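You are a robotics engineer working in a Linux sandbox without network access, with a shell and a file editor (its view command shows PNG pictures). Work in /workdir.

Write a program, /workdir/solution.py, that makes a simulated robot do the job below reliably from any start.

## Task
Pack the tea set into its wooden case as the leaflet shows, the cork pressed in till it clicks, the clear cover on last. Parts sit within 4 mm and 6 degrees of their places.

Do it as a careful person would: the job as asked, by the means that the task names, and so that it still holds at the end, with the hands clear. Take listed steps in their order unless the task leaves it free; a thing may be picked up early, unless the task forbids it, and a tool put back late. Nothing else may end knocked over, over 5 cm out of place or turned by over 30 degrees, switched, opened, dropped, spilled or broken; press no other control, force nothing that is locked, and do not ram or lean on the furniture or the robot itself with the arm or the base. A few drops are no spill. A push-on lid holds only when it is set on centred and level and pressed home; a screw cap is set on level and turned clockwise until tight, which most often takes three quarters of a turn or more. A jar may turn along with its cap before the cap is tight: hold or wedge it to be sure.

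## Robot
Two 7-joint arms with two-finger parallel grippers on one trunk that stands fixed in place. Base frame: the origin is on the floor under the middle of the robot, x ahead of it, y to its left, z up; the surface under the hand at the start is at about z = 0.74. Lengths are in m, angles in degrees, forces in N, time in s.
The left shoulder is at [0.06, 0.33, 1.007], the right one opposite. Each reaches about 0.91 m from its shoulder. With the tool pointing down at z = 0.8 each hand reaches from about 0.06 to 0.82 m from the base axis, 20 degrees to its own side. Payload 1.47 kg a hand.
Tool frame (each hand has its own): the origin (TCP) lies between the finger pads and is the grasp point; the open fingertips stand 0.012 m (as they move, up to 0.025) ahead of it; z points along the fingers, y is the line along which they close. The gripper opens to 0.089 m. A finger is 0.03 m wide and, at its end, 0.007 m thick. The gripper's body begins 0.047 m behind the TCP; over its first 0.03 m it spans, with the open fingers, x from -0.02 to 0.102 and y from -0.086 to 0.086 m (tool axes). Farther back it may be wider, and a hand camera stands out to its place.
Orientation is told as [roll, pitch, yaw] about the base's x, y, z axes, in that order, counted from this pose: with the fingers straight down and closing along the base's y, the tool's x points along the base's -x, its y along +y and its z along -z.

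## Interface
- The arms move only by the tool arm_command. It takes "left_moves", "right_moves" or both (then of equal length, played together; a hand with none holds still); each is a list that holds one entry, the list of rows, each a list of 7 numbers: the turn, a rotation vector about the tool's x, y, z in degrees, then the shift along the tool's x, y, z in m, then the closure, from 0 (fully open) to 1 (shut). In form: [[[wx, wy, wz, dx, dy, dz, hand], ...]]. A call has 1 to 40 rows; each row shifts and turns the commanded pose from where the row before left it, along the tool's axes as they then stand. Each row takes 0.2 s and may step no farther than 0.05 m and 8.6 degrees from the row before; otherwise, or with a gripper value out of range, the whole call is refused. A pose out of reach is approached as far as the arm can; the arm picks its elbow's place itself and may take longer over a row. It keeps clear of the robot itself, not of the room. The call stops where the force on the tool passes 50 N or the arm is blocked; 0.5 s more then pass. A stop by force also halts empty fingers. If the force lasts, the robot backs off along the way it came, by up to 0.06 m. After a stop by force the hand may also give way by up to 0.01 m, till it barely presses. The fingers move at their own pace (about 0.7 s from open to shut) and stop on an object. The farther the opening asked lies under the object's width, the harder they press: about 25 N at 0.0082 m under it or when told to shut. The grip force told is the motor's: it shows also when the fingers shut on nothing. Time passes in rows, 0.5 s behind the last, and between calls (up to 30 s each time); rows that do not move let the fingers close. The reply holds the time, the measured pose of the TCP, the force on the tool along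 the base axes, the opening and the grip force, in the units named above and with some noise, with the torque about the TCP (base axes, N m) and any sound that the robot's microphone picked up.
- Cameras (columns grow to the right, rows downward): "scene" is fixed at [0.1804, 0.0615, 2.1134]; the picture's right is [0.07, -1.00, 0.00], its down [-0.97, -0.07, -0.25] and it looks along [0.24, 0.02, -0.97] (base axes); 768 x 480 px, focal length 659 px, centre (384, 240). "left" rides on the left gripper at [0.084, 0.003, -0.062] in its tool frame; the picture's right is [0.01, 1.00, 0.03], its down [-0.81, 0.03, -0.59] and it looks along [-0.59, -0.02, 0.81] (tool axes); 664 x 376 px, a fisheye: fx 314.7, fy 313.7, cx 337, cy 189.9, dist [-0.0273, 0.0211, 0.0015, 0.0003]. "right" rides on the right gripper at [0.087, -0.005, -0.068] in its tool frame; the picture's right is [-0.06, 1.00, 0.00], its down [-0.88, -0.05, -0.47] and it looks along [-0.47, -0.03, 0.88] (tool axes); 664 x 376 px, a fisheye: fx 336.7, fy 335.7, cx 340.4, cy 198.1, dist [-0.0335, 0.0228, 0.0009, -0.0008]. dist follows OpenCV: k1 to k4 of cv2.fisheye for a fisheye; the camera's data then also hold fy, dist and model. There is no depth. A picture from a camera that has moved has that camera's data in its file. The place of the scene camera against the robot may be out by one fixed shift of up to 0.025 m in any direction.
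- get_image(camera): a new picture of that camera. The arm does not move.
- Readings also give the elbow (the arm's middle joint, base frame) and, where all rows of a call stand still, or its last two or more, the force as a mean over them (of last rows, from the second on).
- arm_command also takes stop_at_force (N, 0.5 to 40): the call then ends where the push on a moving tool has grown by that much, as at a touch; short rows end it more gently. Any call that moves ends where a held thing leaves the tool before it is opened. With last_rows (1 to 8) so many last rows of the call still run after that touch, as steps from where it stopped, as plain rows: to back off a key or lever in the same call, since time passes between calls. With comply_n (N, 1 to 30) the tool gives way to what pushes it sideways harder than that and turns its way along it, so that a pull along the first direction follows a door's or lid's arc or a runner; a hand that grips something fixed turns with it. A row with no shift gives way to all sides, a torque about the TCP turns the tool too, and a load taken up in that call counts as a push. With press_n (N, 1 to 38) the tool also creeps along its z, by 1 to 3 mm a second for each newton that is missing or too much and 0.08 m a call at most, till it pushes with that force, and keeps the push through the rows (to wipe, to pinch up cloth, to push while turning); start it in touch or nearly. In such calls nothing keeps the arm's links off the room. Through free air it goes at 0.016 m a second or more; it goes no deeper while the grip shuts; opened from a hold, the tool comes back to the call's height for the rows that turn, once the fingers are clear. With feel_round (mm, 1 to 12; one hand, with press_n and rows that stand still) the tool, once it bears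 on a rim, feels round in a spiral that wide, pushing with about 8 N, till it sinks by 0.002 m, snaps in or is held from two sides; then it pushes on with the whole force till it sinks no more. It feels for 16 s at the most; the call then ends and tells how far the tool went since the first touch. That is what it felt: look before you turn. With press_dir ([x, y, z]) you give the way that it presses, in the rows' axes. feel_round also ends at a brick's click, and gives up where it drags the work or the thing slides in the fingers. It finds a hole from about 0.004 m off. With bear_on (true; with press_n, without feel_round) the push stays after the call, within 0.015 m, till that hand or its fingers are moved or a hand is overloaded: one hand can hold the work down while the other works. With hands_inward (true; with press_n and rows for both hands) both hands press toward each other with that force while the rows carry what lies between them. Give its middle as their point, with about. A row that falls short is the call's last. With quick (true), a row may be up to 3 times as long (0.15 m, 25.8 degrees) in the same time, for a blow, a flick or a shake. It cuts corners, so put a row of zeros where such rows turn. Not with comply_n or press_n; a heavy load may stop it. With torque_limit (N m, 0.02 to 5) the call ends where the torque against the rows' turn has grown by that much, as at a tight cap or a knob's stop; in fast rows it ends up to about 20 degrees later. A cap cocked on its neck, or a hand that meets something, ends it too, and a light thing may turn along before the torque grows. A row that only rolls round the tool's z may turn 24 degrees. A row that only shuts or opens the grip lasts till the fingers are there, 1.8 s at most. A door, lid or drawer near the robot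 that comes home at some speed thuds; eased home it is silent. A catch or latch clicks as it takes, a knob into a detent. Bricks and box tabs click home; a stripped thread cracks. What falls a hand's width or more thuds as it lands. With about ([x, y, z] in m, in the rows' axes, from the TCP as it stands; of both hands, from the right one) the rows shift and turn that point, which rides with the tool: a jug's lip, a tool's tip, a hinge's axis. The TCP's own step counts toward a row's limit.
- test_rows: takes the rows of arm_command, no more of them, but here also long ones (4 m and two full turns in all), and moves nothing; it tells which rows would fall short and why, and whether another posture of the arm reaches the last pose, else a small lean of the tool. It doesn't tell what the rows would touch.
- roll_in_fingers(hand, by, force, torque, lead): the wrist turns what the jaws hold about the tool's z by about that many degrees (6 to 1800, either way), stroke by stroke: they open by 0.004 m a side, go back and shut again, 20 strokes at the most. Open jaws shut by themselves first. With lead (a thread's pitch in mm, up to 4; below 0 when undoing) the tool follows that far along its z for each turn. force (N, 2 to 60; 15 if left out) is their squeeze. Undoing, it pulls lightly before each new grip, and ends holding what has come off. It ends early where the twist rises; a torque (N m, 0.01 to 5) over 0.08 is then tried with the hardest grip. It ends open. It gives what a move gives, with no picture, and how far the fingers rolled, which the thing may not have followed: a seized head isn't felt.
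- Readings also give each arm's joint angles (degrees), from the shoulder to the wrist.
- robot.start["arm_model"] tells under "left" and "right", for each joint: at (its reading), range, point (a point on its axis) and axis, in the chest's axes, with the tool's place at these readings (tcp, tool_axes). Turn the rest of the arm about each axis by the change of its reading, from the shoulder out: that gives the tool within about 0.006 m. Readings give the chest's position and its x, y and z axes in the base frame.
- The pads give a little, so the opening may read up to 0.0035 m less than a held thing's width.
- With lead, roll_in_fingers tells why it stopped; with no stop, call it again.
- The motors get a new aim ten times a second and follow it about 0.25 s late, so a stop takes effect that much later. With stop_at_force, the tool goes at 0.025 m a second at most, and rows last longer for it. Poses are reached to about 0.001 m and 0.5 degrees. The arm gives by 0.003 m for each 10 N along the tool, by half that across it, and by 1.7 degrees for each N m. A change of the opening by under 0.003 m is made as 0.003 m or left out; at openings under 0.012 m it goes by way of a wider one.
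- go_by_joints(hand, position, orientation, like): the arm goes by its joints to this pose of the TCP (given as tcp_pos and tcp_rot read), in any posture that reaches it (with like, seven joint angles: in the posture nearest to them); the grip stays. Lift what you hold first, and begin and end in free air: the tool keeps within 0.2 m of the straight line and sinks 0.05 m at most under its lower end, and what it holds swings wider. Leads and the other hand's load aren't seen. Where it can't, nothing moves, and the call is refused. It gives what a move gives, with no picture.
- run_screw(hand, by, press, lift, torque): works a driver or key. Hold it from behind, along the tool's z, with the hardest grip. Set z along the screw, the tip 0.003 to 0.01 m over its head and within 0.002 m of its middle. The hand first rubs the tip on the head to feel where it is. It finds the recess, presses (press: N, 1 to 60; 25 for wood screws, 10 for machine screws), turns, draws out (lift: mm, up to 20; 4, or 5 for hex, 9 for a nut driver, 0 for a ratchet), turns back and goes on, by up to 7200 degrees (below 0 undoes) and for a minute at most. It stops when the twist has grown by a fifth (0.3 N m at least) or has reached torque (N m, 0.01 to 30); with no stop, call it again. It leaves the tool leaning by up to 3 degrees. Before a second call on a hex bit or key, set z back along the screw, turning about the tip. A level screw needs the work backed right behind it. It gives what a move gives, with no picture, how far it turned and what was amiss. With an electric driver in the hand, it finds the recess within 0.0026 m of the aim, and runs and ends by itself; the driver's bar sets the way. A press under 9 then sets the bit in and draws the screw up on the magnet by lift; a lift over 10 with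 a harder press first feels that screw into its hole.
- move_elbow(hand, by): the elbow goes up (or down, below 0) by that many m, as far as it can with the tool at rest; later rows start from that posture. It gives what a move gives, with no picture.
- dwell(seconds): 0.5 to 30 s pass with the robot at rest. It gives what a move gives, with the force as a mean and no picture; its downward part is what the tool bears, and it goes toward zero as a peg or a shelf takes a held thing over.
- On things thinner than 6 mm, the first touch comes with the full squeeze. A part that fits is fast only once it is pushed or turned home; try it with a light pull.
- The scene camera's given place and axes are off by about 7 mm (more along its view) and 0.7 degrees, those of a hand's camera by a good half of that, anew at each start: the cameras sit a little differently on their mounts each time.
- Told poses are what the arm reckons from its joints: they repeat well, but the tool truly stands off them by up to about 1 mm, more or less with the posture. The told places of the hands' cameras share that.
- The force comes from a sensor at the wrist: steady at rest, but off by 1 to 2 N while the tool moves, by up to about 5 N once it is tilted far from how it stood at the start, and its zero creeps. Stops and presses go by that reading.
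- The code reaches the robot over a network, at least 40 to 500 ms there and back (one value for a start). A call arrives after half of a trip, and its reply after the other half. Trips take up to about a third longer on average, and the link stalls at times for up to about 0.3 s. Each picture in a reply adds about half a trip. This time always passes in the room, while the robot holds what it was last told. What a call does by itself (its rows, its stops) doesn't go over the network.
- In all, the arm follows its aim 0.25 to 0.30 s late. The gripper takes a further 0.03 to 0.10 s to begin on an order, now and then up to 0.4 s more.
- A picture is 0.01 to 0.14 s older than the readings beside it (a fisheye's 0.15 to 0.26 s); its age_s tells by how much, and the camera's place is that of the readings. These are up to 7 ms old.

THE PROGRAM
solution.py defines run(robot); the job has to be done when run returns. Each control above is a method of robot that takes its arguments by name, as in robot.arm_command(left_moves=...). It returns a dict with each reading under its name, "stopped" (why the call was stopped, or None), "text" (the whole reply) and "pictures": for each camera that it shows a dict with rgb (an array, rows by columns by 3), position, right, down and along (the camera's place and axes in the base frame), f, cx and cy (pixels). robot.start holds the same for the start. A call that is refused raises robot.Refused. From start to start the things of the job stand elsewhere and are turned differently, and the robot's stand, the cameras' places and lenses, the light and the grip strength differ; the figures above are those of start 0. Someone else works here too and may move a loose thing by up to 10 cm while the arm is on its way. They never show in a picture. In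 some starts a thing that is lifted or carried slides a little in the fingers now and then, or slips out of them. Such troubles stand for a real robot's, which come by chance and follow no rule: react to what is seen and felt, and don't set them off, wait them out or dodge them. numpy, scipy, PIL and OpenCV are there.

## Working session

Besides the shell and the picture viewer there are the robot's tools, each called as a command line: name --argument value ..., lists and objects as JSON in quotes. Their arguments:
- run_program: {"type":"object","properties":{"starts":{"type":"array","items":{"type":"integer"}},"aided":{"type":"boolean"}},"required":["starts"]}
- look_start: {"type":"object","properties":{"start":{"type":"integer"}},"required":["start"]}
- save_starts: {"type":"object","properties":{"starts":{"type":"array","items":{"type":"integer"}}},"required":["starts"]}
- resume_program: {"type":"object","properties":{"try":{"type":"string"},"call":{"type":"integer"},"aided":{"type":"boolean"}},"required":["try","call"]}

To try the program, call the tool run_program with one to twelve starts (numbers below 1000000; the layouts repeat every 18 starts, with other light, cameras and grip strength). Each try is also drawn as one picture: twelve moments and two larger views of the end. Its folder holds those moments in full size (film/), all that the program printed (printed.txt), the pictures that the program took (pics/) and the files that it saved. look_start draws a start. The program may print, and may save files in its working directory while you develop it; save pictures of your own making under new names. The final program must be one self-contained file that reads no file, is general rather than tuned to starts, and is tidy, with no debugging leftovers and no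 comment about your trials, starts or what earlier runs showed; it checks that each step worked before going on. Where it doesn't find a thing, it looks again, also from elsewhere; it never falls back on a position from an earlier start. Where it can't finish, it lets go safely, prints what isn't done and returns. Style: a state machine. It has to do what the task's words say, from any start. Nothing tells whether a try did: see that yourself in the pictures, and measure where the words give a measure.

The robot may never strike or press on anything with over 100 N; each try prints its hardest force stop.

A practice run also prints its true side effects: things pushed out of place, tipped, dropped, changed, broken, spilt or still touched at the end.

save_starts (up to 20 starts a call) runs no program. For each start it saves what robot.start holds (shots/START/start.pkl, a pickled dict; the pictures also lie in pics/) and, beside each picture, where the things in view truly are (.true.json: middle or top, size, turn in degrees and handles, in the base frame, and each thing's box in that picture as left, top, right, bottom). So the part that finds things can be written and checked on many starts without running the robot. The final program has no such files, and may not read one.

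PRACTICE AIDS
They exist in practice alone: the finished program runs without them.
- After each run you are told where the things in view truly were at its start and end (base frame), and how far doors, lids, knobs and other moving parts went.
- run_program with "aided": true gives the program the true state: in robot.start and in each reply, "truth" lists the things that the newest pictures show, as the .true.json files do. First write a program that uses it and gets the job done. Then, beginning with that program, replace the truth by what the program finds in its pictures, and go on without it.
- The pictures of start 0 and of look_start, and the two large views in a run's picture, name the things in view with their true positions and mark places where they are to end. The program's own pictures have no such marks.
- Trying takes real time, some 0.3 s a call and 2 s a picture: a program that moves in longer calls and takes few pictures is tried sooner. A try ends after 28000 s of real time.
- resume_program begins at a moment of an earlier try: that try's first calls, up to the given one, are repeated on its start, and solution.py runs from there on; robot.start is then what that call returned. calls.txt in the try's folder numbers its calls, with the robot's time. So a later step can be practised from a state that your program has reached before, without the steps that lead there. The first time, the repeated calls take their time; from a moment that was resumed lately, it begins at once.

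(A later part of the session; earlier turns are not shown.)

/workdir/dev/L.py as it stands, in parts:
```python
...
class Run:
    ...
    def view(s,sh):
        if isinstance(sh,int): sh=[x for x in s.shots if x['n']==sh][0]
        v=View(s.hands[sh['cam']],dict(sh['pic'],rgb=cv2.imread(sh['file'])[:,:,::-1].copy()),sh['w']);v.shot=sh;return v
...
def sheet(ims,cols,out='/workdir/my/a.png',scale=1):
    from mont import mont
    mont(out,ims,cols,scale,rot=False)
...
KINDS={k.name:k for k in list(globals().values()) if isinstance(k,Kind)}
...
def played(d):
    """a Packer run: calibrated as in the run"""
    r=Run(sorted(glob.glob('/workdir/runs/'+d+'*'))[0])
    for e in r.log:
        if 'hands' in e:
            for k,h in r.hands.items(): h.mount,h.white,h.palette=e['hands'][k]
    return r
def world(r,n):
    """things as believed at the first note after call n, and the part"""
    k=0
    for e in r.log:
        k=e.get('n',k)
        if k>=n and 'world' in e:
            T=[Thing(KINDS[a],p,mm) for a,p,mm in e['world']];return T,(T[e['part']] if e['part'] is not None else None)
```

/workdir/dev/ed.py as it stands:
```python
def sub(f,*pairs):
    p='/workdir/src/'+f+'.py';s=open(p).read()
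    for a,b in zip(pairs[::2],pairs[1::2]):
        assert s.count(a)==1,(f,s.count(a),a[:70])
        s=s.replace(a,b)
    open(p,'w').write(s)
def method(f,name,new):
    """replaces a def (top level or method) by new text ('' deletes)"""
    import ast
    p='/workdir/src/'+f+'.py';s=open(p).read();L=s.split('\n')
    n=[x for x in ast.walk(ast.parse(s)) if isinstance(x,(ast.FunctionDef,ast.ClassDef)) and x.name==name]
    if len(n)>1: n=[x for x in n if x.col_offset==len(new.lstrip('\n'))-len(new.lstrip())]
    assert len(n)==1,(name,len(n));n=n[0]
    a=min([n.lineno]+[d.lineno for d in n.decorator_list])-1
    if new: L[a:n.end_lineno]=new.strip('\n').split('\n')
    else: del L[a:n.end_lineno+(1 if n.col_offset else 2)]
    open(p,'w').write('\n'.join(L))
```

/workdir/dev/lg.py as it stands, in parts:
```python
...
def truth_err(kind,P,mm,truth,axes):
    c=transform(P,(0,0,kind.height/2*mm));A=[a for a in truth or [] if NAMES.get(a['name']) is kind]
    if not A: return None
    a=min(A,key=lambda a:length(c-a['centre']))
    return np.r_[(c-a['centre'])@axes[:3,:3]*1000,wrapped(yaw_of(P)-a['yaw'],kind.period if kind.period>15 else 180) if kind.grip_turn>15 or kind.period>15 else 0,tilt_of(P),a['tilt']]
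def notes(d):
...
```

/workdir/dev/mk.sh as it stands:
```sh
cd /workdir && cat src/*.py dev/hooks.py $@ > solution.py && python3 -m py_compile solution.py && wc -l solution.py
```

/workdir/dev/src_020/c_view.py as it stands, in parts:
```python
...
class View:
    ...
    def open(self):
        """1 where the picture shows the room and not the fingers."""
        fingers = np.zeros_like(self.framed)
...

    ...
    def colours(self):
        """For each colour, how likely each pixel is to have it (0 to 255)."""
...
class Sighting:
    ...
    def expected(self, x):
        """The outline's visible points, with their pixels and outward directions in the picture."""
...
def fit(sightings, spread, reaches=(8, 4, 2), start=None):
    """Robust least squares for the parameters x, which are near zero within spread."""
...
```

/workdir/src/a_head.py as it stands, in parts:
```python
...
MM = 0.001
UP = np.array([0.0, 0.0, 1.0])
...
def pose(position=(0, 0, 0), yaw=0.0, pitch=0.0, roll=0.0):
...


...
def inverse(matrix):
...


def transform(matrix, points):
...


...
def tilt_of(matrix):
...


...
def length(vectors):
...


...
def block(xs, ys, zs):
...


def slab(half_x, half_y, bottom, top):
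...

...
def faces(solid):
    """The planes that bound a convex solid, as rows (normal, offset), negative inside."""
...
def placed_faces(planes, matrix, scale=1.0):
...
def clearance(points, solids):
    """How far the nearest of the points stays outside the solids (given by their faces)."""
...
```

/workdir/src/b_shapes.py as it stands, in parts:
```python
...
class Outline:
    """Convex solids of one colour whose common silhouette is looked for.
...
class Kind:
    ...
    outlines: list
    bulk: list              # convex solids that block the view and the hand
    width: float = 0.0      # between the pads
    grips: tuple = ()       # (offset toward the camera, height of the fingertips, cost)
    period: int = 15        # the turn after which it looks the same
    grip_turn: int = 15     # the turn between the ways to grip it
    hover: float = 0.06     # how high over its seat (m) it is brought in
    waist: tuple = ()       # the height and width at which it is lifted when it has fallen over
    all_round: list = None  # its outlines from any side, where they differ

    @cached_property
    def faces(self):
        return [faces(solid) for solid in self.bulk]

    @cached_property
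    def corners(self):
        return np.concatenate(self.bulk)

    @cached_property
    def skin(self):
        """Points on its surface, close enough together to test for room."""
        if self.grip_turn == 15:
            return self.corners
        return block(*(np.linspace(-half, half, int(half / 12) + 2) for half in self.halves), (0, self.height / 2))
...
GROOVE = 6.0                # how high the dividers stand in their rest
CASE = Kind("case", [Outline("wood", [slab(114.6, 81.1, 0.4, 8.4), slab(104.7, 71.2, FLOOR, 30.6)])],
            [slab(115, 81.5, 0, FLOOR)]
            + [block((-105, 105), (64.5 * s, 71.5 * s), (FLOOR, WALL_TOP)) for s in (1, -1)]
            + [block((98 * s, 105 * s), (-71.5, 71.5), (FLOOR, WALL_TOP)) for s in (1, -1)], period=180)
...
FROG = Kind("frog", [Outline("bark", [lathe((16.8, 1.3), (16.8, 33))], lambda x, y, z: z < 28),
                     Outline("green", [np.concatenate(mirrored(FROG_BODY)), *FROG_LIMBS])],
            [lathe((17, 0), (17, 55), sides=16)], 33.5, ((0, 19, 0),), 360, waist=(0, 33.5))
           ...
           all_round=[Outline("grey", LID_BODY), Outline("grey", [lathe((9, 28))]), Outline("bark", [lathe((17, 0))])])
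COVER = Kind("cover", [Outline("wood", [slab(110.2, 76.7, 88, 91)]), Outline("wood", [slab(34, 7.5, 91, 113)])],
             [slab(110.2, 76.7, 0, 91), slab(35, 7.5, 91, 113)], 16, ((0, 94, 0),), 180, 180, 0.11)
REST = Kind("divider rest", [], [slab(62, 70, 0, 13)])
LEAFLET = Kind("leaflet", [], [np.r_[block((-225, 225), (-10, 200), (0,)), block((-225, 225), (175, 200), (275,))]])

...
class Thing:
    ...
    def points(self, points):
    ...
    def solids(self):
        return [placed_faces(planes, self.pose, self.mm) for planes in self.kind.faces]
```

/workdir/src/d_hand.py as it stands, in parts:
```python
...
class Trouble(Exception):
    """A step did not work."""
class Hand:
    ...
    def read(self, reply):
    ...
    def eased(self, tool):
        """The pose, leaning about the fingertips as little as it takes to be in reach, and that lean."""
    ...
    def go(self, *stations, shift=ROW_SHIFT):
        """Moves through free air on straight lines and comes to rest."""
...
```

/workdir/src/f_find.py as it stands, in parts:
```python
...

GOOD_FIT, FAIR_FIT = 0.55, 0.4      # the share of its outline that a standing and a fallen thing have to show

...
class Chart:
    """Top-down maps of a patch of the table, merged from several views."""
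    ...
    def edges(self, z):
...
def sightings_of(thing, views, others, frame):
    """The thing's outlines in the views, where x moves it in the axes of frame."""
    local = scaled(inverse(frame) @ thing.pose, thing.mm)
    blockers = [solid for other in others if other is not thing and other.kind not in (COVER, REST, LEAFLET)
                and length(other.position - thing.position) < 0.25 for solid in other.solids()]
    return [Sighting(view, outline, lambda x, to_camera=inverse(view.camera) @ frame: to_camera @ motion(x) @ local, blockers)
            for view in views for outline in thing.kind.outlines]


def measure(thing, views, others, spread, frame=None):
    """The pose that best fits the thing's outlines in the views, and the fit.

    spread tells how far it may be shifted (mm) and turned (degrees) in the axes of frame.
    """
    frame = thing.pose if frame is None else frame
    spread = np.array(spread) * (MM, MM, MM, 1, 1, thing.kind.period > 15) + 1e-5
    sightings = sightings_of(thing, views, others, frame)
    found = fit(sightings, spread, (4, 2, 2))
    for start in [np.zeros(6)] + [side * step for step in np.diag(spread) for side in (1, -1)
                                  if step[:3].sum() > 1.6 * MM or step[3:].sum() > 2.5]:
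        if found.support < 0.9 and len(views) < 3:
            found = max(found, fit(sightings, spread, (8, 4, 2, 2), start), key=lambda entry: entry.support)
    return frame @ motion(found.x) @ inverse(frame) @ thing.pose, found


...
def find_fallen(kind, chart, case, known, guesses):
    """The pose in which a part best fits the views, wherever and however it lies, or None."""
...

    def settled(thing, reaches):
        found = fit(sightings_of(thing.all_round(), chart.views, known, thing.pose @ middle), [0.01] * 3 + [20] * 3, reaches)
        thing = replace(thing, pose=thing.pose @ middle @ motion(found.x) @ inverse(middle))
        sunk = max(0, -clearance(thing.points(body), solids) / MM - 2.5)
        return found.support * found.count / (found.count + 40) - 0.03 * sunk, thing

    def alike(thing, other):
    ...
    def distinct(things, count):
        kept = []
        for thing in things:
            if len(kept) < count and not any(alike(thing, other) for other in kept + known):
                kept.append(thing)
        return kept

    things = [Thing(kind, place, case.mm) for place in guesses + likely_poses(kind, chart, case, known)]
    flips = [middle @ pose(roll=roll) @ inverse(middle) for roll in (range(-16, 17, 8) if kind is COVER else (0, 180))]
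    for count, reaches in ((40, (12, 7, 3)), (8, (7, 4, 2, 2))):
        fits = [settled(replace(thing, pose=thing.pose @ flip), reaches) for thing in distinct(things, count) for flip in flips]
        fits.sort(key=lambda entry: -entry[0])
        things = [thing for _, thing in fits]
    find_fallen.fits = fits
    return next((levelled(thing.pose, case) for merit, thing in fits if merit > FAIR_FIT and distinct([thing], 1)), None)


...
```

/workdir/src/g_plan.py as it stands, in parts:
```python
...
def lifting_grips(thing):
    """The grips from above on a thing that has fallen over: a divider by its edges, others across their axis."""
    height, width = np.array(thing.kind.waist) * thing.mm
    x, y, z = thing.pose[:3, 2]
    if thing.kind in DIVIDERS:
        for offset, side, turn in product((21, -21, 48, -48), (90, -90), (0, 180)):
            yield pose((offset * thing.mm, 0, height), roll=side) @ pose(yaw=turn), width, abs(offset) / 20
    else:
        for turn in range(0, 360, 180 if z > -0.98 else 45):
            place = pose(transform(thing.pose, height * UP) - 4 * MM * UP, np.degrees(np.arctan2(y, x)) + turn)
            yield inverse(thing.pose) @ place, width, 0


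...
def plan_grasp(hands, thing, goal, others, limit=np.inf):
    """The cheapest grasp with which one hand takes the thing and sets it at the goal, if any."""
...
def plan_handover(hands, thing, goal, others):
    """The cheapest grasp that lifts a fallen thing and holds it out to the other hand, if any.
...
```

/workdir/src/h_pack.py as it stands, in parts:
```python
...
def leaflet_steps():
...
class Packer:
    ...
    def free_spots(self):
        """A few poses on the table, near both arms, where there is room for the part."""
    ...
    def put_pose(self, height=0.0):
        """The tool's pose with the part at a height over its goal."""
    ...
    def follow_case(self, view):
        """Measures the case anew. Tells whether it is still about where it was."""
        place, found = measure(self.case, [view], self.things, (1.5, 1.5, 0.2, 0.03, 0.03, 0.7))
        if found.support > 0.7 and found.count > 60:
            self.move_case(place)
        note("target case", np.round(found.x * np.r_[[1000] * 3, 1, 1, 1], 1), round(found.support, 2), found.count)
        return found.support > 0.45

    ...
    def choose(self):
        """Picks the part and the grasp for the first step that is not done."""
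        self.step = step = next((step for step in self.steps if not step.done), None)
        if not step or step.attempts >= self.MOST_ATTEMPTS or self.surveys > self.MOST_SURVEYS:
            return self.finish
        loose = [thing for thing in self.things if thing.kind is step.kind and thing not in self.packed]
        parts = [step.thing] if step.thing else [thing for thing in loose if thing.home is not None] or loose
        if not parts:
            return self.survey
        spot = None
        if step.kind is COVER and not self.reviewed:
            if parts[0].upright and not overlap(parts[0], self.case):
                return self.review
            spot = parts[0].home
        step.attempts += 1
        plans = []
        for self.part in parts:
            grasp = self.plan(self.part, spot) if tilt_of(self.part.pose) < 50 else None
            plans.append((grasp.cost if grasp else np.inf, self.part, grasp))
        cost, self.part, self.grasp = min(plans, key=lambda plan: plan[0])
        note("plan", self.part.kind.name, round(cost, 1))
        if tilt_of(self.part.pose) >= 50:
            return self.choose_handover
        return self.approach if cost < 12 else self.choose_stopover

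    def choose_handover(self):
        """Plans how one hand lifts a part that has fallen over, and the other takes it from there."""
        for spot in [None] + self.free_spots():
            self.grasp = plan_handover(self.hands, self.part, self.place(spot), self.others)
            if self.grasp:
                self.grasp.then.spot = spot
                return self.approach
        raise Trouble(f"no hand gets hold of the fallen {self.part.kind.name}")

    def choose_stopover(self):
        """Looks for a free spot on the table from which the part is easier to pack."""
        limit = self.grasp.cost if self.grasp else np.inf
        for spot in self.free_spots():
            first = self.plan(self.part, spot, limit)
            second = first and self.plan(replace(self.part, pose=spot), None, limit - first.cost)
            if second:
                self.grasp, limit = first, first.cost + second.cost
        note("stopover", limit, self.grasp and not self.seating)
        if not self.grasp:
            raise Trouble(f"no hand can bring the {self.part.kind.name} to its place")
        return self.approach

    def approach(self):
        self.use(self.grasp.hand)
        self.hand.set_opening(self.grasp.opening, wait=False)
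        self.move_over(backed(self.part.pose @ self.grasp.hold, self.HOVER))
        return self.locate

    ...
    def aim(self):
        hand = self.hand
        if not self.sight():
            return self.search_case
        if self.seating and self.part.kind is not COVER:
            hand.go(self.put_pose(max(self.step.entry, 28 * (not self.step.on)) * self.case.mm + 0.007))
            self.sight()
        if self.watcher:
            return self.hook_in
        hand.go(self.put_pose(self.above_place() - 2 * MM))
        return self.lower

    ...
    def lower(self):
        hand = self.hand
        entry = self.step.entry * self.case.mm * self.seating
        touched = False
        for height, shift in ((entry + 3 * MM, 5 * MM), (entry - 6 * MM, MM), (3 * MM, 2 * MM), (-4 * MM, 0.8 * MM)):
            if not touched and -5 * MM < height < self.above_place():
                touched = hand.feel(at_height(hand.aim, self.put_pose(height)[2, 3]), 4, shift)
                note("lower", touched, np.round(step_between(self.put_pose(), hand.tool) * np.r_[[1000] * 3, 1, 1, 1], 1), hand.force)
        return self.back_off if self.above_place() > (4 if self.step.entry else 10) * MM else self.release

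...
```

View /workdir/my/a.png

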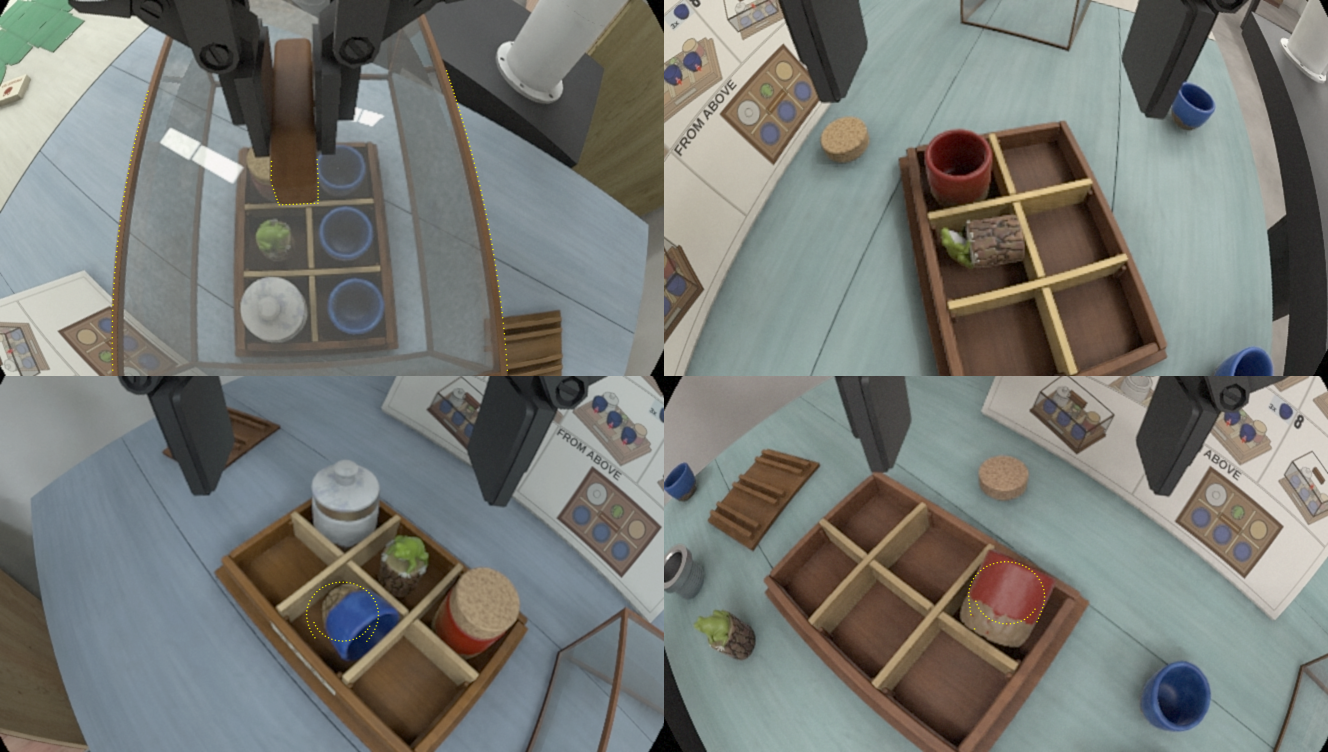

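```bash
cd /workdir/dev; cat > e1.py <<'EOF'
from ed import *
sub('b_shapes','''    all_round: list = None  # its outlines from any side, where they differ
''','''    all_round: list = None  # its outlines from any side, where they differ
    opaque: list = None     # what blocks the view, where that is not its bulk
''','''    @cached_property
    def corners(self):''','''    @cached_property
    def screens(self):
        return self.faces if self.opaque is None else [faces(solid) for solid in self.opaque]

    @cached_property
    def corners(self):''',
'''COVER = Kind("cover", [''','''COVER_FRAME = [bar for z, side in product(((-3, 7), (86, 93)), (1, -1))
               for bar in (block((103 * side, 114 * side), (-80, 80), z), block((-114, 114), (70 * side, 80 * side), z))]
COVER = Kind("cover", [''',
'16, ((0, 94, 0),), 180, 180, 0.11)','''16, ((0, 94, 0),), 180, 180, 0.11,
             opaque=COVER_FRAME + [slab(36, 8.5, 91, 114)])''',
'[slab(62, 70, 0, 13)])','[slab(62, 70, 0, 13)], opaque=[])','(175, 200), (275,))]])','''(175, 200), (275,))]],
               opaque=[])''',
'''in self.kind.faces]
''','''in self.kind.faces]

    def screens(self):
        return [placed_faces(planes, self.pose, self.mm) for planes in self.kind.screens]
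''')
sub('f_find','''if other is not thing and other.kind not in (COVER, REST, LEAFLET)
                and length(other.position - thing.position) < 0.25 for solid in other.solids()]''','''if other is not thing and length(other.position - thing.position) < 0.25
                for solid in other.screens()]''',
'''    def settled(thing, reaches):''','''    def sunk(thing):
        return max(0, -clearance(thing.points(body), solids) / MM - 2.5)

    def settled(thing, reaches):''',
'''        sunk = max(0, -clearance(thing.points(body), solids) / MM - 2.5)
''','','0.03 * sunk, thing','0.03 * sunk(thing), thing',
'''if len(kept) < count and not any(alike(thing, other) for other in kept + known):''',
'''if len(kept) < count and sunk(thing) < 6 + kind.radius / 6 and not any(alike(thing, other) for other in kept + known):''',
'''    flips = [middle @ pose(roll=roll) @ inverse(middle) for roll in (range(-16, 17, 8) if kind is COVER else (0, 180))]
''','''    turns = {COVER: [pose(roll=roll) for roll in range(-16, 17, 8)], FROG: [pose(yaw=yaw) for yaw in range(0, 360, 72)]}
    flips = [middle @ turn @ inverse(middle) for turn in turns.get(kind, [pose(), pose(roll=180)])]
''')
sub('g_plan','''        for turn in range(0, 360, 180 if z > -0.98 else 45):
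            place = pose(transform(thing.pose, height * UP) - 4 * MM * UP, np.degrees(np.arctan2(y, x)) + turn)
            yield inverse(thing.pose) @ place, width, 0
''','''        for turn, (over, cost) in product(range(0, 360, 180 if z > -0.98 else 45), ((-4, 0), (4, 4), (10, 8))):
            place = pose(transform(thing.pose, height * UP) + over * MM * UP, np.degrees(np.arctan2(y, x)) + turn)
            yield inverse(thing.pose) @ place, width, cost
''')
sub('h_pack','tilt_of(self.part.pose) < 50 else','tilt_of(self.part.pose) < 70 else',
'''        if tilt_of(self.part.pose) >= 50:
            return self.choose_handover
''','',
'''        if not self.grasp:
            raise Trouble(f"no hand can bring the {self.part.kind.name} to its place")
        return self.approach
''','''        return self.approach if self.grasp else self.choose_handover
''','''        for spot in [None] + self.free_spots():''','''        for spot in [None] + self.free_spots() if tilt_of(self.part.pose) > 45 else []:''',
'''f"no hand gets hold of the fallen {self.part.kind.name}"''','''f"no hand can bring the {self.part.kind.name} to its place"''',
'''        if self.seating and self.part.kind is not COVER:
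''','''        if not self.seating:
            hand.go(hand.eased(self.put_pose(0.035))[0])
            return self.lower
        if self.part.kind is not COVER:
''','(4 if self.step.entry else 10)','(4 if entry else 10)')
p='/workdir/src/h_pack.py';s=open(p).read()
a=s.index('    def choose_handover');b=s.index('    def choose_stopover');c=s.index('    def approach')
open(p,'w').write(s[:a]+s[b:c]+s[a:b]+s[c:])
EOF
python3 e1.py; rm e1.py; cat > t25.py <<'EOF'
"""case fit through the held cover, from the belief before"""
from lg import *
o=[]
for d in sorted(glob.glob('/workdir/runs/01[468]*')+glob.glob('/workdir/runs/02*')):
    r=None;prev=None;k=0
    for n,t,x,err,name,e in notes(d):
        if x.startswith('target case') and name=='cover' and 'world' in prev and k<2 and prev['text'].split()[1] in('aim','check'):
            k+=1;r=r or played(d.split('/')[-1]);v=r.view(n)
            T=[Thing(KINDS[a],p,mm) for a,p,mm in e['world']];T[0].pose=prev['world'][0][1]
            P,f=measure(T[0],[v],T,(1.5,1.5,0.2,0.03,0.03,0.7));E=truth_err(CASE,P,T[0].mm,v.shot['truth'],P)
            if E is not None and err is not None: o.append('%s%s %.1f,%.1f>%.1f,%.1f s%.2f n%d'%(r.n,prev['text'].split()[1][0],*err[:2],*E[:2],f.support,f.count))
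        if e['call']=='note': prev=e
print('; '.join(o))
for run,n in (('022_start38',174),('022_start36',388),('022_start40',143)):
    r=played(run);S=[s for s in r.shots if s['n']<=n][-3:];V=[r.view(s) for s in S];T,p=world(r,n);O=[t for t in T if t is not p];t0=time.time()
    P=find_fallen(p.kind,Chart(V,V[0].tool[:3,3],(0.2,0.2),3*MM),T[0],O,[]);print(p.kind.name,find_fallen.fits[0][0],truth_err(p.kind,find_fallen.fits[0][1].pose,p.mm,S[-1]['truth'],T[0].pose),time.time()-t0)
    p.pose=find_fallen.fits[0][1].pose;st=[s for s in leaflet_steps() if s.kind is p.kind][0];goal=T[0].pose@pose(np.array(st.seat)*p.mm,st.yaw);H=list(r.hands.values())
    for g in plan_grasp(H,p,goal,O),plan_handover(H,p,goal,O): print('  ',g and (g.hand.side,g.cost))
EOF
python3 t25.py
```

```text
Traceback (most recent call last):
  File "/workdir/dev/t25.py", line 6, in <module>
    for n,t,x,err,name,e in notes(d):
                            ~~~~~^^^
  File "/workdir/dev/lg.py", line 10, in notes
    s,log=pickle.load(open(d+'/log.pkl','rb'));n=0;t=0;truth=None
                      ~~~~^^^^^^^^^^^^^^^^^^^
FileNotFoundError: [Errno 2] No such file or directory: '/workdir/runs/014_start19/log.pkl'
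```

```bash
cd /workdir/dev; sed -i 's/01\[468\]/01[568]/; s/    r=None;prev=None;k=0/    if not os.path.exists(d+"\/log.pkl"): continue\n    r=None;prev=None;k=0/' t25.py; python3 t25.py
```

```text
19a 0.5,0.2>0.6,0.2 s0.92 n112; 19c 0.5,0.2>0.7,0.4 s0.67 n6; 22a 0.6,-0.8>0.6,-0.8 s0.92 n115; 22c 0.6,-0.8>0.6,-0.7 s0.91 n10; 23a 0.7,0.7>0.7,0.7 s0.94 n104; 23c 0.7,0.7>0.7,0.1 s0.82 n9; 25a -0.1,-0.1>-0.0,-0.1 s0.97 n119; 25c -0.1,-0.1>-0.3,-0.3 s0.79 n11; 3a 0.0,0.7>-0.1,0.7 s0.97 n125; 3c 0.0,0.7>0.0,-0.2 s0.77 n10; 28a 0.4,0.4>0.3,0.4 s0.98 n130; 28c 0.4,0.4>0.6,-0.5 s0.75 n9; 33a 0.0,1.1>-0.3,1.1 s0.98 n130; 33c 0.1,0.1>0.0,-0.8 s0.80 n8; 34a 5.9,-0.1>6.0,-0.1 s0.80 n136; 34a 5.5,-0.1>5.5,-0.1 s0.81 n139
frog 0.3973727422003284 [ 0.211 -0.701  0.637 33.948 87.456 90.   ] 19.70505380630493
   None
   ('right', np.float64(19.939457183472346))
cup 0.6929795649307844 [-0.333  0.045  2.049  0.    79.259 79.   ] 7.08852481842041
   None
   ('left', np.float64(25.03909763529538))
caddy 0.7132331270262305 [-0.243 -1.12   1.007  0.    60.687 60.   ] 6.837381839752197
   ('left', np.float64(23.24336194168851))
   ('right', np.float64(8.763745114337423))
```

```bash
cd /workdir/dev; cat > t23.py <<'EOF'
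from lg import *
r=played('022_start34');v=r.view(525);T,p=world(r,525);T0,_=world(r,515);ims=[]
for P in T0[0].pose,T[0].pose:
    c=replace(T[0],pose=P);S=sightings_of(c,[v],T[1:],P);sp=np.array((1.5,1.5,0.2,0.03,0.03,0.7))*(MM,MM,MM,1,1,1)
    f=fit(S,sp,(4,2,2));print(f)
    z=2.5;im=cv2.resize((255*(v.rgb[:,:,::-1]/255.)**.7).astype(np.uint8),None,fx=z,fy=z,interpolation=cv2.INTER_CUBIC)
    pts,px,o,tr=S[0].edges(f.x,2);_,ex,_=S[0].expected(f.x)
    for u,t in zip((ex+.5)*z-.5,tr): cv2.circle(im,(int(u[0]*16),int(u[1]*16)),16,(0,255,255) if t>.2 else (0,0,255),-1,cv2.LINE_AA,4)
    ims.append(im[:640,600:1150][::-1,::-1].copy())
ims.append(cv2.cvtColor(cv2.resize(v.colours['wood'],None,fx=z,fy=z)[:640,600:1150][::-1,::-1].copy(),cv2.COLOR_GRAY2BGR))
sheet(ims,3)
EOF
python3 t23.py
```

```text
Fit(x=array([ 0.   , -0.   , -0.   ,  0.   ,  0.   , -0.035]), support=np.float64(0.7633136094674556), count=129)
Fit(x=array([ 0.   , -0.   , -0.   ,  0.   ,  0.   , -0.007]), support=np.float64(0.7953216374269005), count=136)
```

View /workdir/my/a.png

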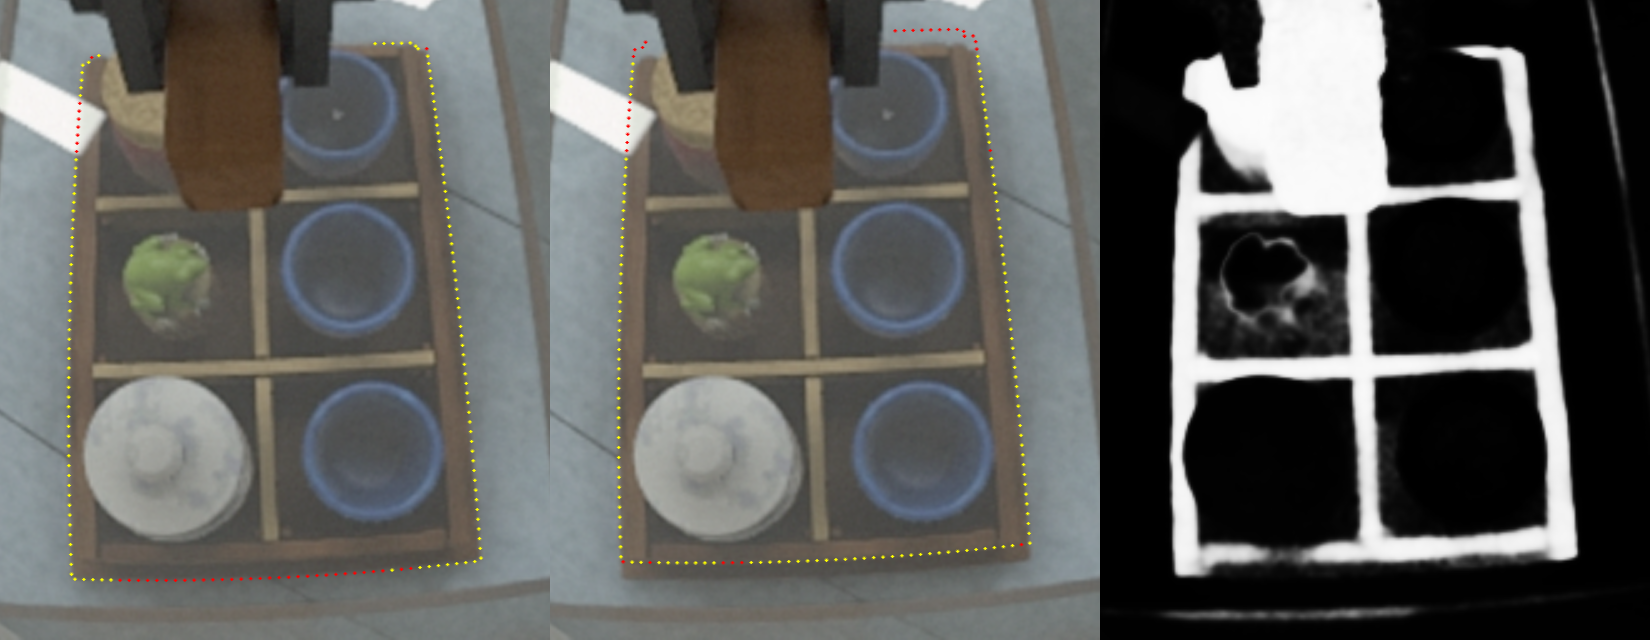

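```bash
cd /workdir/dev; cat > e1.py <<'EOF'
from ed import *
sub('b_shapes','''product(((-3, 7), (86, 93)), (1, -1))
               for bar in (block((103 * side, 114 * side), (-80, 80), z), block((-114, 114), (70 * side, 80 * side), z))]''','''product(((0, 3), (88, 91)), (1, -1))
               for bar in (block((107 * side, 110 * side), (-77, 77), z), block((-110, 110), (74 * side, 77 * side), z))]''')
sub('f_find','''            found = max(found, fit(sightings, spread, (8, 4, 2, 2), start), key=lambda entry: entry.support)
''','''            found = max(found, fit(sightings, spread, (8, 4, 2, 2), start),
                        key=lambda entry: entry.support - 0.02 * length(entry.x / spread))
''')
EOF
python3 e1.py; rm e1.py; cat > t25.py <<'EOF'
"""case fits by colour class"""
from lg import *
from multiprocessing import Pool
cv2.setNumThreads(1)
def job(d):
    o=[];r=None;prev=None
    for n,t,x,err,name,e in notes(d):
        if x.startswith('target case') and 'world' in prev and (name=='cover' or n%3==0):
            r=r or played(d.split('/')[-1]);v=r.view(n)
            T=[Thing(KINDS[a],p,mm) for a,p,mm in e['world']];T[0].pose=prev['world'][0][1];row=[r.n,n,name=='cover']
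            for c in ('wood','bark'):
                CASE.outlines[0].colour=c
                P,f=measure(T[0],[v],T,(1.5,1.5,0.2,0.03,0.03,0.7));E=truth_err(CASE,P,T[0].mm,v.shot['truth'],P)
                row+=[np.nan if E is None else length(E[:2]),f.support,f.count]
            o.append(row)
        if e['call']=='note': prev=e
    return o
if __name__=='__main__':
    R=np.array(sum(Pool(2).map(job,[d[:-8] for d in sorted(glob.glob('/workdir/runs/01[68]*/log.pkl')+glob.glob('/workdir/runs/022*/log.pkl'))],1),[]))
    for m in (0,1):
        A=R[R[:,2]==m];print('cover',m,len(A))
        for k in (3,6): print('  err',np.nanpercentile(A[:,k],[50,90,99,100]),'sup',np.percentile(A[:,k+1],[0,5,50]),'n',np.percentile(A[:,k+2],[0,5,50]))
EOF
OMP_NUM_THREADS=1 python3 t25.py
```

```text
cover 0 217
  err [0.665 1.405 1.799 2.439] sup [0.876 0.945 0.984] n [ 91. 111. 170.]
  err [0.665 1.406 1.799 2.439] sup [0.884 0.947 0.985] n [ 92.  112.6 170. ]
cover 1 23
  err [0.973 5.661 5.752 5.754] sup [0.287 0.499 0.826] n [ 39.   63.4 119. ]
  err [0.852 5.672 5.778 5.782] sup [0.443 0.539 0.86 ] n [ 54.   67.3 121. ]
```

```bash
cd /workdir/dev; sed -i 's/(1.5,1.5,0.2,0.03,0.03,0.7)/(3,3,0.2,0.03,0.03,0.7)/; s/ or n%3==0//; s/for m in (0,1):/print(R[R[:,0]==34].round(2))\n    for m in (1,):/' t25.py; OMP_NUM_THREADS=1 python3 t25.py
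```

```text
[[ 34.   469.     1.     0.62   0.93 115.     0.64   0.94 118.  ]
 [ 34.   525.     1.     0.6    0.76 129.     0.46   0.97 164.  ]
 [ 34.   530.     1.     5.49   0.81 139.     0.42   0.98 165.  ]
 [ 34.   535.     1.     5.76   0.83 142.     0.21   0.98 165.  ]
 [ 34.   540.     1.     5.75   0.82 141.     1.64   0.97 164.  ]
 [ 34.   545.     1.     5.16   0.84 146.     0.67   0.98 167.  ]
 [ 34.   550.     1.     5.71   0.83 142.     2.56   0.94 158.  ]
 [ 34.   555.     1.     5.36   0.83 142.     2.07   0.96 163.  ]
 [ 34.   560.     1.     5.32   0.83 142.     0.73   0.96 164.  ]]
cover 1 23
  err [1.061 5.665 5.757 5.76 ] sup [0.464 0.502 0.826] n [ 63.   64.3 119. ]
  err [0.785 1.846 2.45  2.557] sup [0.45  0.539 0.965] n [ 54.   67.3 120. ]
```

```bash
cd /workdir/dev; cat > e1.py <<'EOF'
from ed import *
sub('b_shapes','CASE = Kind("case", [Outline("wood"','CASE = Kind("case", [Outline("bark"')
sub('h_pack','(1.5, 1.5, 0.2, 0.03, 0.03, 0.7))\n        if found.support > 0.7 and','(3, 3, 0.2, 0.03, 0.03, 0.7))\n        if found.support > 0.8 and')
sub('f_find','GOOD_FIT, FAIR_FIT = 0.55, 0.4 ','GOOD_FIT, FAIR_FIT = 0.55, 0.35')
EOF
python3 e1.py; rm e1.py; cat > xp.py <<'EOF'
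_PLANS = {36: {9: 0.03, 10: 0.03, 12: 0.06},
          40: {3: 0.01, 6: -1, 7: -1, 10: 0.01, 11: -1, 12: 0.01},
          38: {4: 0.03, 12: 0.045}}
EOF
sh mk.sh dev/xk.py dev/x4.py dev/xp.py
```

```text
1966 solution.py
```

run_program --starts '[36,40,38]' --aided true

```text
start 36: the program ran to its end; ended at 679 s after 339 calls; force stops 0; side effects: none; picture: runs/023_start36/film.png
truly, at the start (base frame, m): long divider middle [0.718, 0.432, 0.759], turned -82.0 degrees; short divider middle [0.622, 0.404, 0.759], turned 97.0 degrees; short divider middle [0.645, 0.423, 0.759], turned 99.0 degrees; small blue cup middle [0.642, 0.305, 0.76], turned 48.0 degrees; small blue cup middle [0.4, -0.094, 0.76], turned -153.0 degrees; small blue cup middle [0.475, -0.173, 0.76], turned 92.0 degrees; white brewing mug middle [0.425, -0.216, 0.762], turned 172.0 degrees; steel infuser middle [0.526, 0.401, 0.759], turned -149.0 degrees; white mug lid middle [0.549, 0.307, 0.755], turned 66.0 degrees; small red caddy middle [0.436, 0.13, 0.764], turned -102.0 degrees; tea frog middle [0.431, 0.023, 0.766], turned -156.0 degrees; clear cover middle [0.63, -0.137, 0.794], turned -81.0 degrees; cork stopper middle [0.478, 0.288, 0.751], turned 72.0 degrees; tea set case middle [0.607, 0.131, 0.755], turned -97.0 degrees; divider rest middle [0.664, 0.41, 0.747], turned -83.0 degrees
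truly, at the end (base frame, m): long divider middle [0.61, 0.128, 0.762], turned -96.0 degrees; short divider middle [0.607, 0.097, 0.762], turned 174.0 degrees; short divider middle [0.614, 0.16, 0.762], turned -6.0 degrees; small blue cup middle [0.717, 0.291, 0.76], turned 47.0 degrees; small blue cup middle [0.576, 0.066, 0.769], turned 172.0 degrees; small blue cup middle [0.475, -0.173, 0.76], turned 92.0 degrees; white brewing mug middle [0.648, 0.188, 0.771], turned -149.0 degrees; steel infuser middle [0.648, 0.188, 0.783], turned -170.0 degrees; white mug lid middle [0.648, 0.188, 0.81], turned 65.0 degrees; small red caddy middle [0.636, 0.062, 0.773], turned -92.0 degrees; tea frog middle [0.642, 0.126, 0.775], turned -97.0 degrees; clear cover middle [0.63, -0.137, 0.794], turned -81.0 degrees; cork stopper middle [0.636, 0.062, 0.799], turned 52.0 degrees; green mailer left front ear middle [0.357, -0.582, 0.742], turned to -0.0 degrees (shut 90.0, open 0.0); green mailer left inner wall middle [0.448, -0.503, 0.742], turned to -0.0 degrees (shut 90.0, open 0.0); green mailer left wall top middle [0.445, -0.539, 0.742], turned to -0.0 degrees (shut 90.0, open 0.0)
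truly, parts that move: green mailer left front ear turns from 90 (shut) to 0 (open) degrees: -0 at the start, -0 to -0 on the way, -0 at the end; green mailer left inner wall turns from 90 (shut) to 0 (open) degrees: -0 at the start, -0 to -0 on the way, -0 at the end; green mailer left wall top turns from 90 (shut) to 0 (open) degrees: -0 at the start, -0 to -0 on the way, -0 at the end
Setback in _drop_carry: test drop.
Setback in pick: the fingers missed the cup.
Setback in pick: the fingers missed the cup.
Setback in pick: the fingers missed the cup.
Setback in choose_handover: no hand can bring the cup to its place.
Setback in choose_handover: no hand can bring the cup to its place.
Not done: cup, cup, cup, cover.

start 40: the program ran to its end; ended at 694 s after 354 calls; force stops 0; side effects: none; picture: runs/023_start40/film.png
truly, at the start (base frame, m): long divider middle [0.408, 0.534, 0.766], turned -62.0 degrees; short divider middle [0.344, 0.496, 0.766], turned 119.0 degrees; short divider middle [0.385, 0.519, 0.766], turned 119.0 degrees; small blue cup middle [0.573, 0.091, 0.767], turned 82.0 degrees; small blue cup middle [0.408, 0.086, 0.767], turned 124.0 degrees; small blue cup middle [0.266, 0.64, 0.767], turned 55.0 degrees; white brewing mug middle [0.495, 0.041, 0.77], turned -60.0 degrees; steel infuser middle [0.263, 0.459, 0.766], turned 142.0 degrees; white mug lid middle [0.321, 0.012, 0.762], turned -35.0 degrees; small red caddy middle [0.346, 0.179, 0.772], turned 27.0 degrees; tea frog middle [0.313, 0.347, 0.774], turned -109.0 degrees; clear cover middle [0.634, -0.128, 0.804], turned 11.0 degrees; cork stopper middle [0.611, 0.334, 0.757], turned 60.0 degrees; divider rest middle [0.385, 0.519, 0.753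], turned -61.0 degrees; tea set case middle [0.473, 0.282, 0.762], turned -74.0 degrees
truly, at the end (base frame, m): long divider middle [0.473, 0.284, 0.77], turned -73.0 degrees; short divider middle [0.483, 0.251, 0.77], turned 17.0 degrees; short divider middle [0.464, 0.317, 0.77], turned 17.0 degrees; small blue cup middle [0.573, 0.091, 0.767], turned 82.0 degrees; small blue cup middle [0.408, 0.086, 0.767], turned 124.0 degrees; small blue cup middle [0.266, 0.64, 0.767], turned 55.0 degrees; white brewing mug middle [0.486, 0.36, 0.779], turned -29.0 degrees; steel infuser middle [0.488, 0.36, 0.792], turned 108.0 degrees; white mug lid middle [0.321, 0.012, 0.762], turned -35.0 degrees; small red caddy middle [0.525, 0.227, 0.781], turned 80.0 degrees; tea frog middle [0.505, 0.294, 0.783], turned -74.0 degrees; clear cover middle [0.634, -0.128, 0.804], turned 11.0 degrees; cork stopper middle [0.525, 0.227, 0.81], turned 57.0 degrees; divider rest middle [0.385, 0.519, 0.753], turned -61.0 degrees; green mailer left front ear middle [0.435, -0.483, 0.747], turned to -0.0 degrees (shut 90.0, open 0.0); green mailer front wall middle [0.453, -0.589, 0.747], turned to 0.0 degrees (shut 90.0, open 0.0)
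truly, parts that move: green mailer left front ear turns from 90 (shut) to 0 (open) degrees: -0 at the start, -0 to -0 on the way, -0 at the end; green mailer front wall turns from 90 (shut) to 0 (open) degrees: 0 at the start, 0 to 0 on the way, 0 at the end; green mailer left inner wall turns from 90 (shut) to 0 (open) degrees: -0 at the start, -0 to -0 on the way, -0 at the end; green mailer left wall top turns from 90 (shut) to 0 (open) degrees: -0 at the start, -0 to -0 on the way, -0 at the end; green mailer left outer wall turns from 90 (shut) to 0 (open) degrees: -0 at the start, -0 to -0 on the way, -0 at the end; green mailer left lid wing turns from 90 (shut) to 0 (open) degrees: 0 at the start, 0 to 0 on the way, 0 at the end; green mailer left back ear turns from 90 (shut) to 0 (open) degrees: 0 at the start, 0 to 0 on the way, 0 at the end; green mailer tuck flap turns from 90 (shut) to 0 (open) degrees: -0 at the start, -0 to -0 on the way, -0 at the end
Setback in _drop_carry: test drop.
Setback in _drop_carry: test drop.
Setback in _drop_carry: test drop.
Setback in locate: the infuser is not where it was.
Setback in locate: the infuser is not where it was.
Setback in choose_handover: no hand can bring the infuser to its place.
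Setback in choose_handover: no hand can bring the infuser to its place.
Setback in choose_handover: no hand can bring the infuser to its place.
Not done: infuser, lid, cup, cup, cup, cover.

start 38: the program ran to its end; ended at 743 s after 354 calls; force stops 0; side effects: none; picture: runs/023_start38/film.png
truly, at the start (base frame, m): long divider middle [0.49, 0.572, 0.754], turned -60.0 degrees; short divider middle [0.436, 0.538, 0.754], turned -61.0 degrees; short divider middle [0.473, 0.558, 0.754], turned 119.0 degrees; small blue cup middle [0.452, 0.412, 0.754], turned -131.0 degrees; small blue cup middle [0.297, 0.283, 0.754], turned 105.0 degrees; small blue cup middle [0.365, 0.027, 0.754], turned -161.0 degrees; white brewing mug middle [0.306, 0.423, 0.756], turned 23.0 degrees; steel infuser middle [0.387, -0.148, 0.754], turned -170.0 degrees; white mug lid middle [0.411, -0.059, 0.749], turned -41.0 degrees; small red caddy middle [0.343, 0.59, 0.758], turned -49.0 degrees; tea frog middle [0.33, 0.156, 0.76], turned -20.0 degrees; clear cover middle [0.582, -0.132, 0.787], turned 89.0 degrees; cork stopper middle [0.659, 0.2, 0.745], turned 120.0 degrees; tea set case middle [0.483, 0.238, 0.749], turned -52.0 degrees
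truly, at the end (base frame, m): long divider middle [0.48, 0.233, 0.756], turned -53.0 degrees; short divider middle [0.498, 0.208, 0.756], turned -143.0 degrees; short divider middle [0.461, 0.258, 0.756], turned 37.0 degrees; small blue cup middle [0.452, 0.412, 0.754], turned -131.0 degrees; small blue cup middle [0.297, 0.283, 0.754], turned 105.0 degrees; small blue cup middle [0.365, 0.027, 0.754], turned -161.0 degrees; white brewing mug middle [0.306, 0.423, 0.756], turned 23.0 degrees; steel infuser middle [0.387, -0.148, 0.754], turned -170.0 degrees; white mug lid middle [0.411, -0.059, 0.749], turned -41.0 degrees; small red caddy middle [0.541, 0.203, 0.767], turned -102.0 degrees; tea frog middle [0.449, 0.227, 0.759], turned 126.0 degrees; clear cover middle [0.582, -0.132, 0.787], turned 89.0 degrees; cork stopper middle [0.659, 0.2, 0.745], turned 120.0 degrees; green mailer left front ear middle [0.398, -0.512, 0.737], turned to -0.0 degrees (shut 90.0, open 0.0); green mailer left wall top middle [0.475, -0.452, 0.737], turned to -0.0 degrees (shut 90.0, open 0.0); green mailer left inner wall middle [0.471, -0.416, 0.737], turned to -0.0 degrees (shut 90.0, open 0.0)
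truly, parts that move: green mailer left front ear turns from 90 (shut) to 0 (open) degrees: -0 at the start, -0 to -0 on the way, -0 at the end; green mailer left wall top turns from 90 (shut) to 0 (open) degrees: -0 at the start, -0 to -0 on the way, -0 at the end; green mailer left inner wall turns from 90 (shut) to 0 (open) degrees: -0 at the start, -0 to -0 on the way, -0 at the end; green mailer left outer wall turns from 90 (shut) to 0 (open) degrees: -0 at the start, -0 to -0 on the way, -0 at the end
Setback in back_off: the short divider does not go in.
Setback in _drop_carry: test drop.
Setback in pick: the fingers missed the frog.
Setback in pick: the fingers missed the frog.
Setback in pick: the fingers missed the frog.
Setback in pick: the fingers missed the frog.
Setback in pick: the fingers missed the frog.
Not done: frog, mug, cork, infuser, lid, cup, cup, cup, cover.
```

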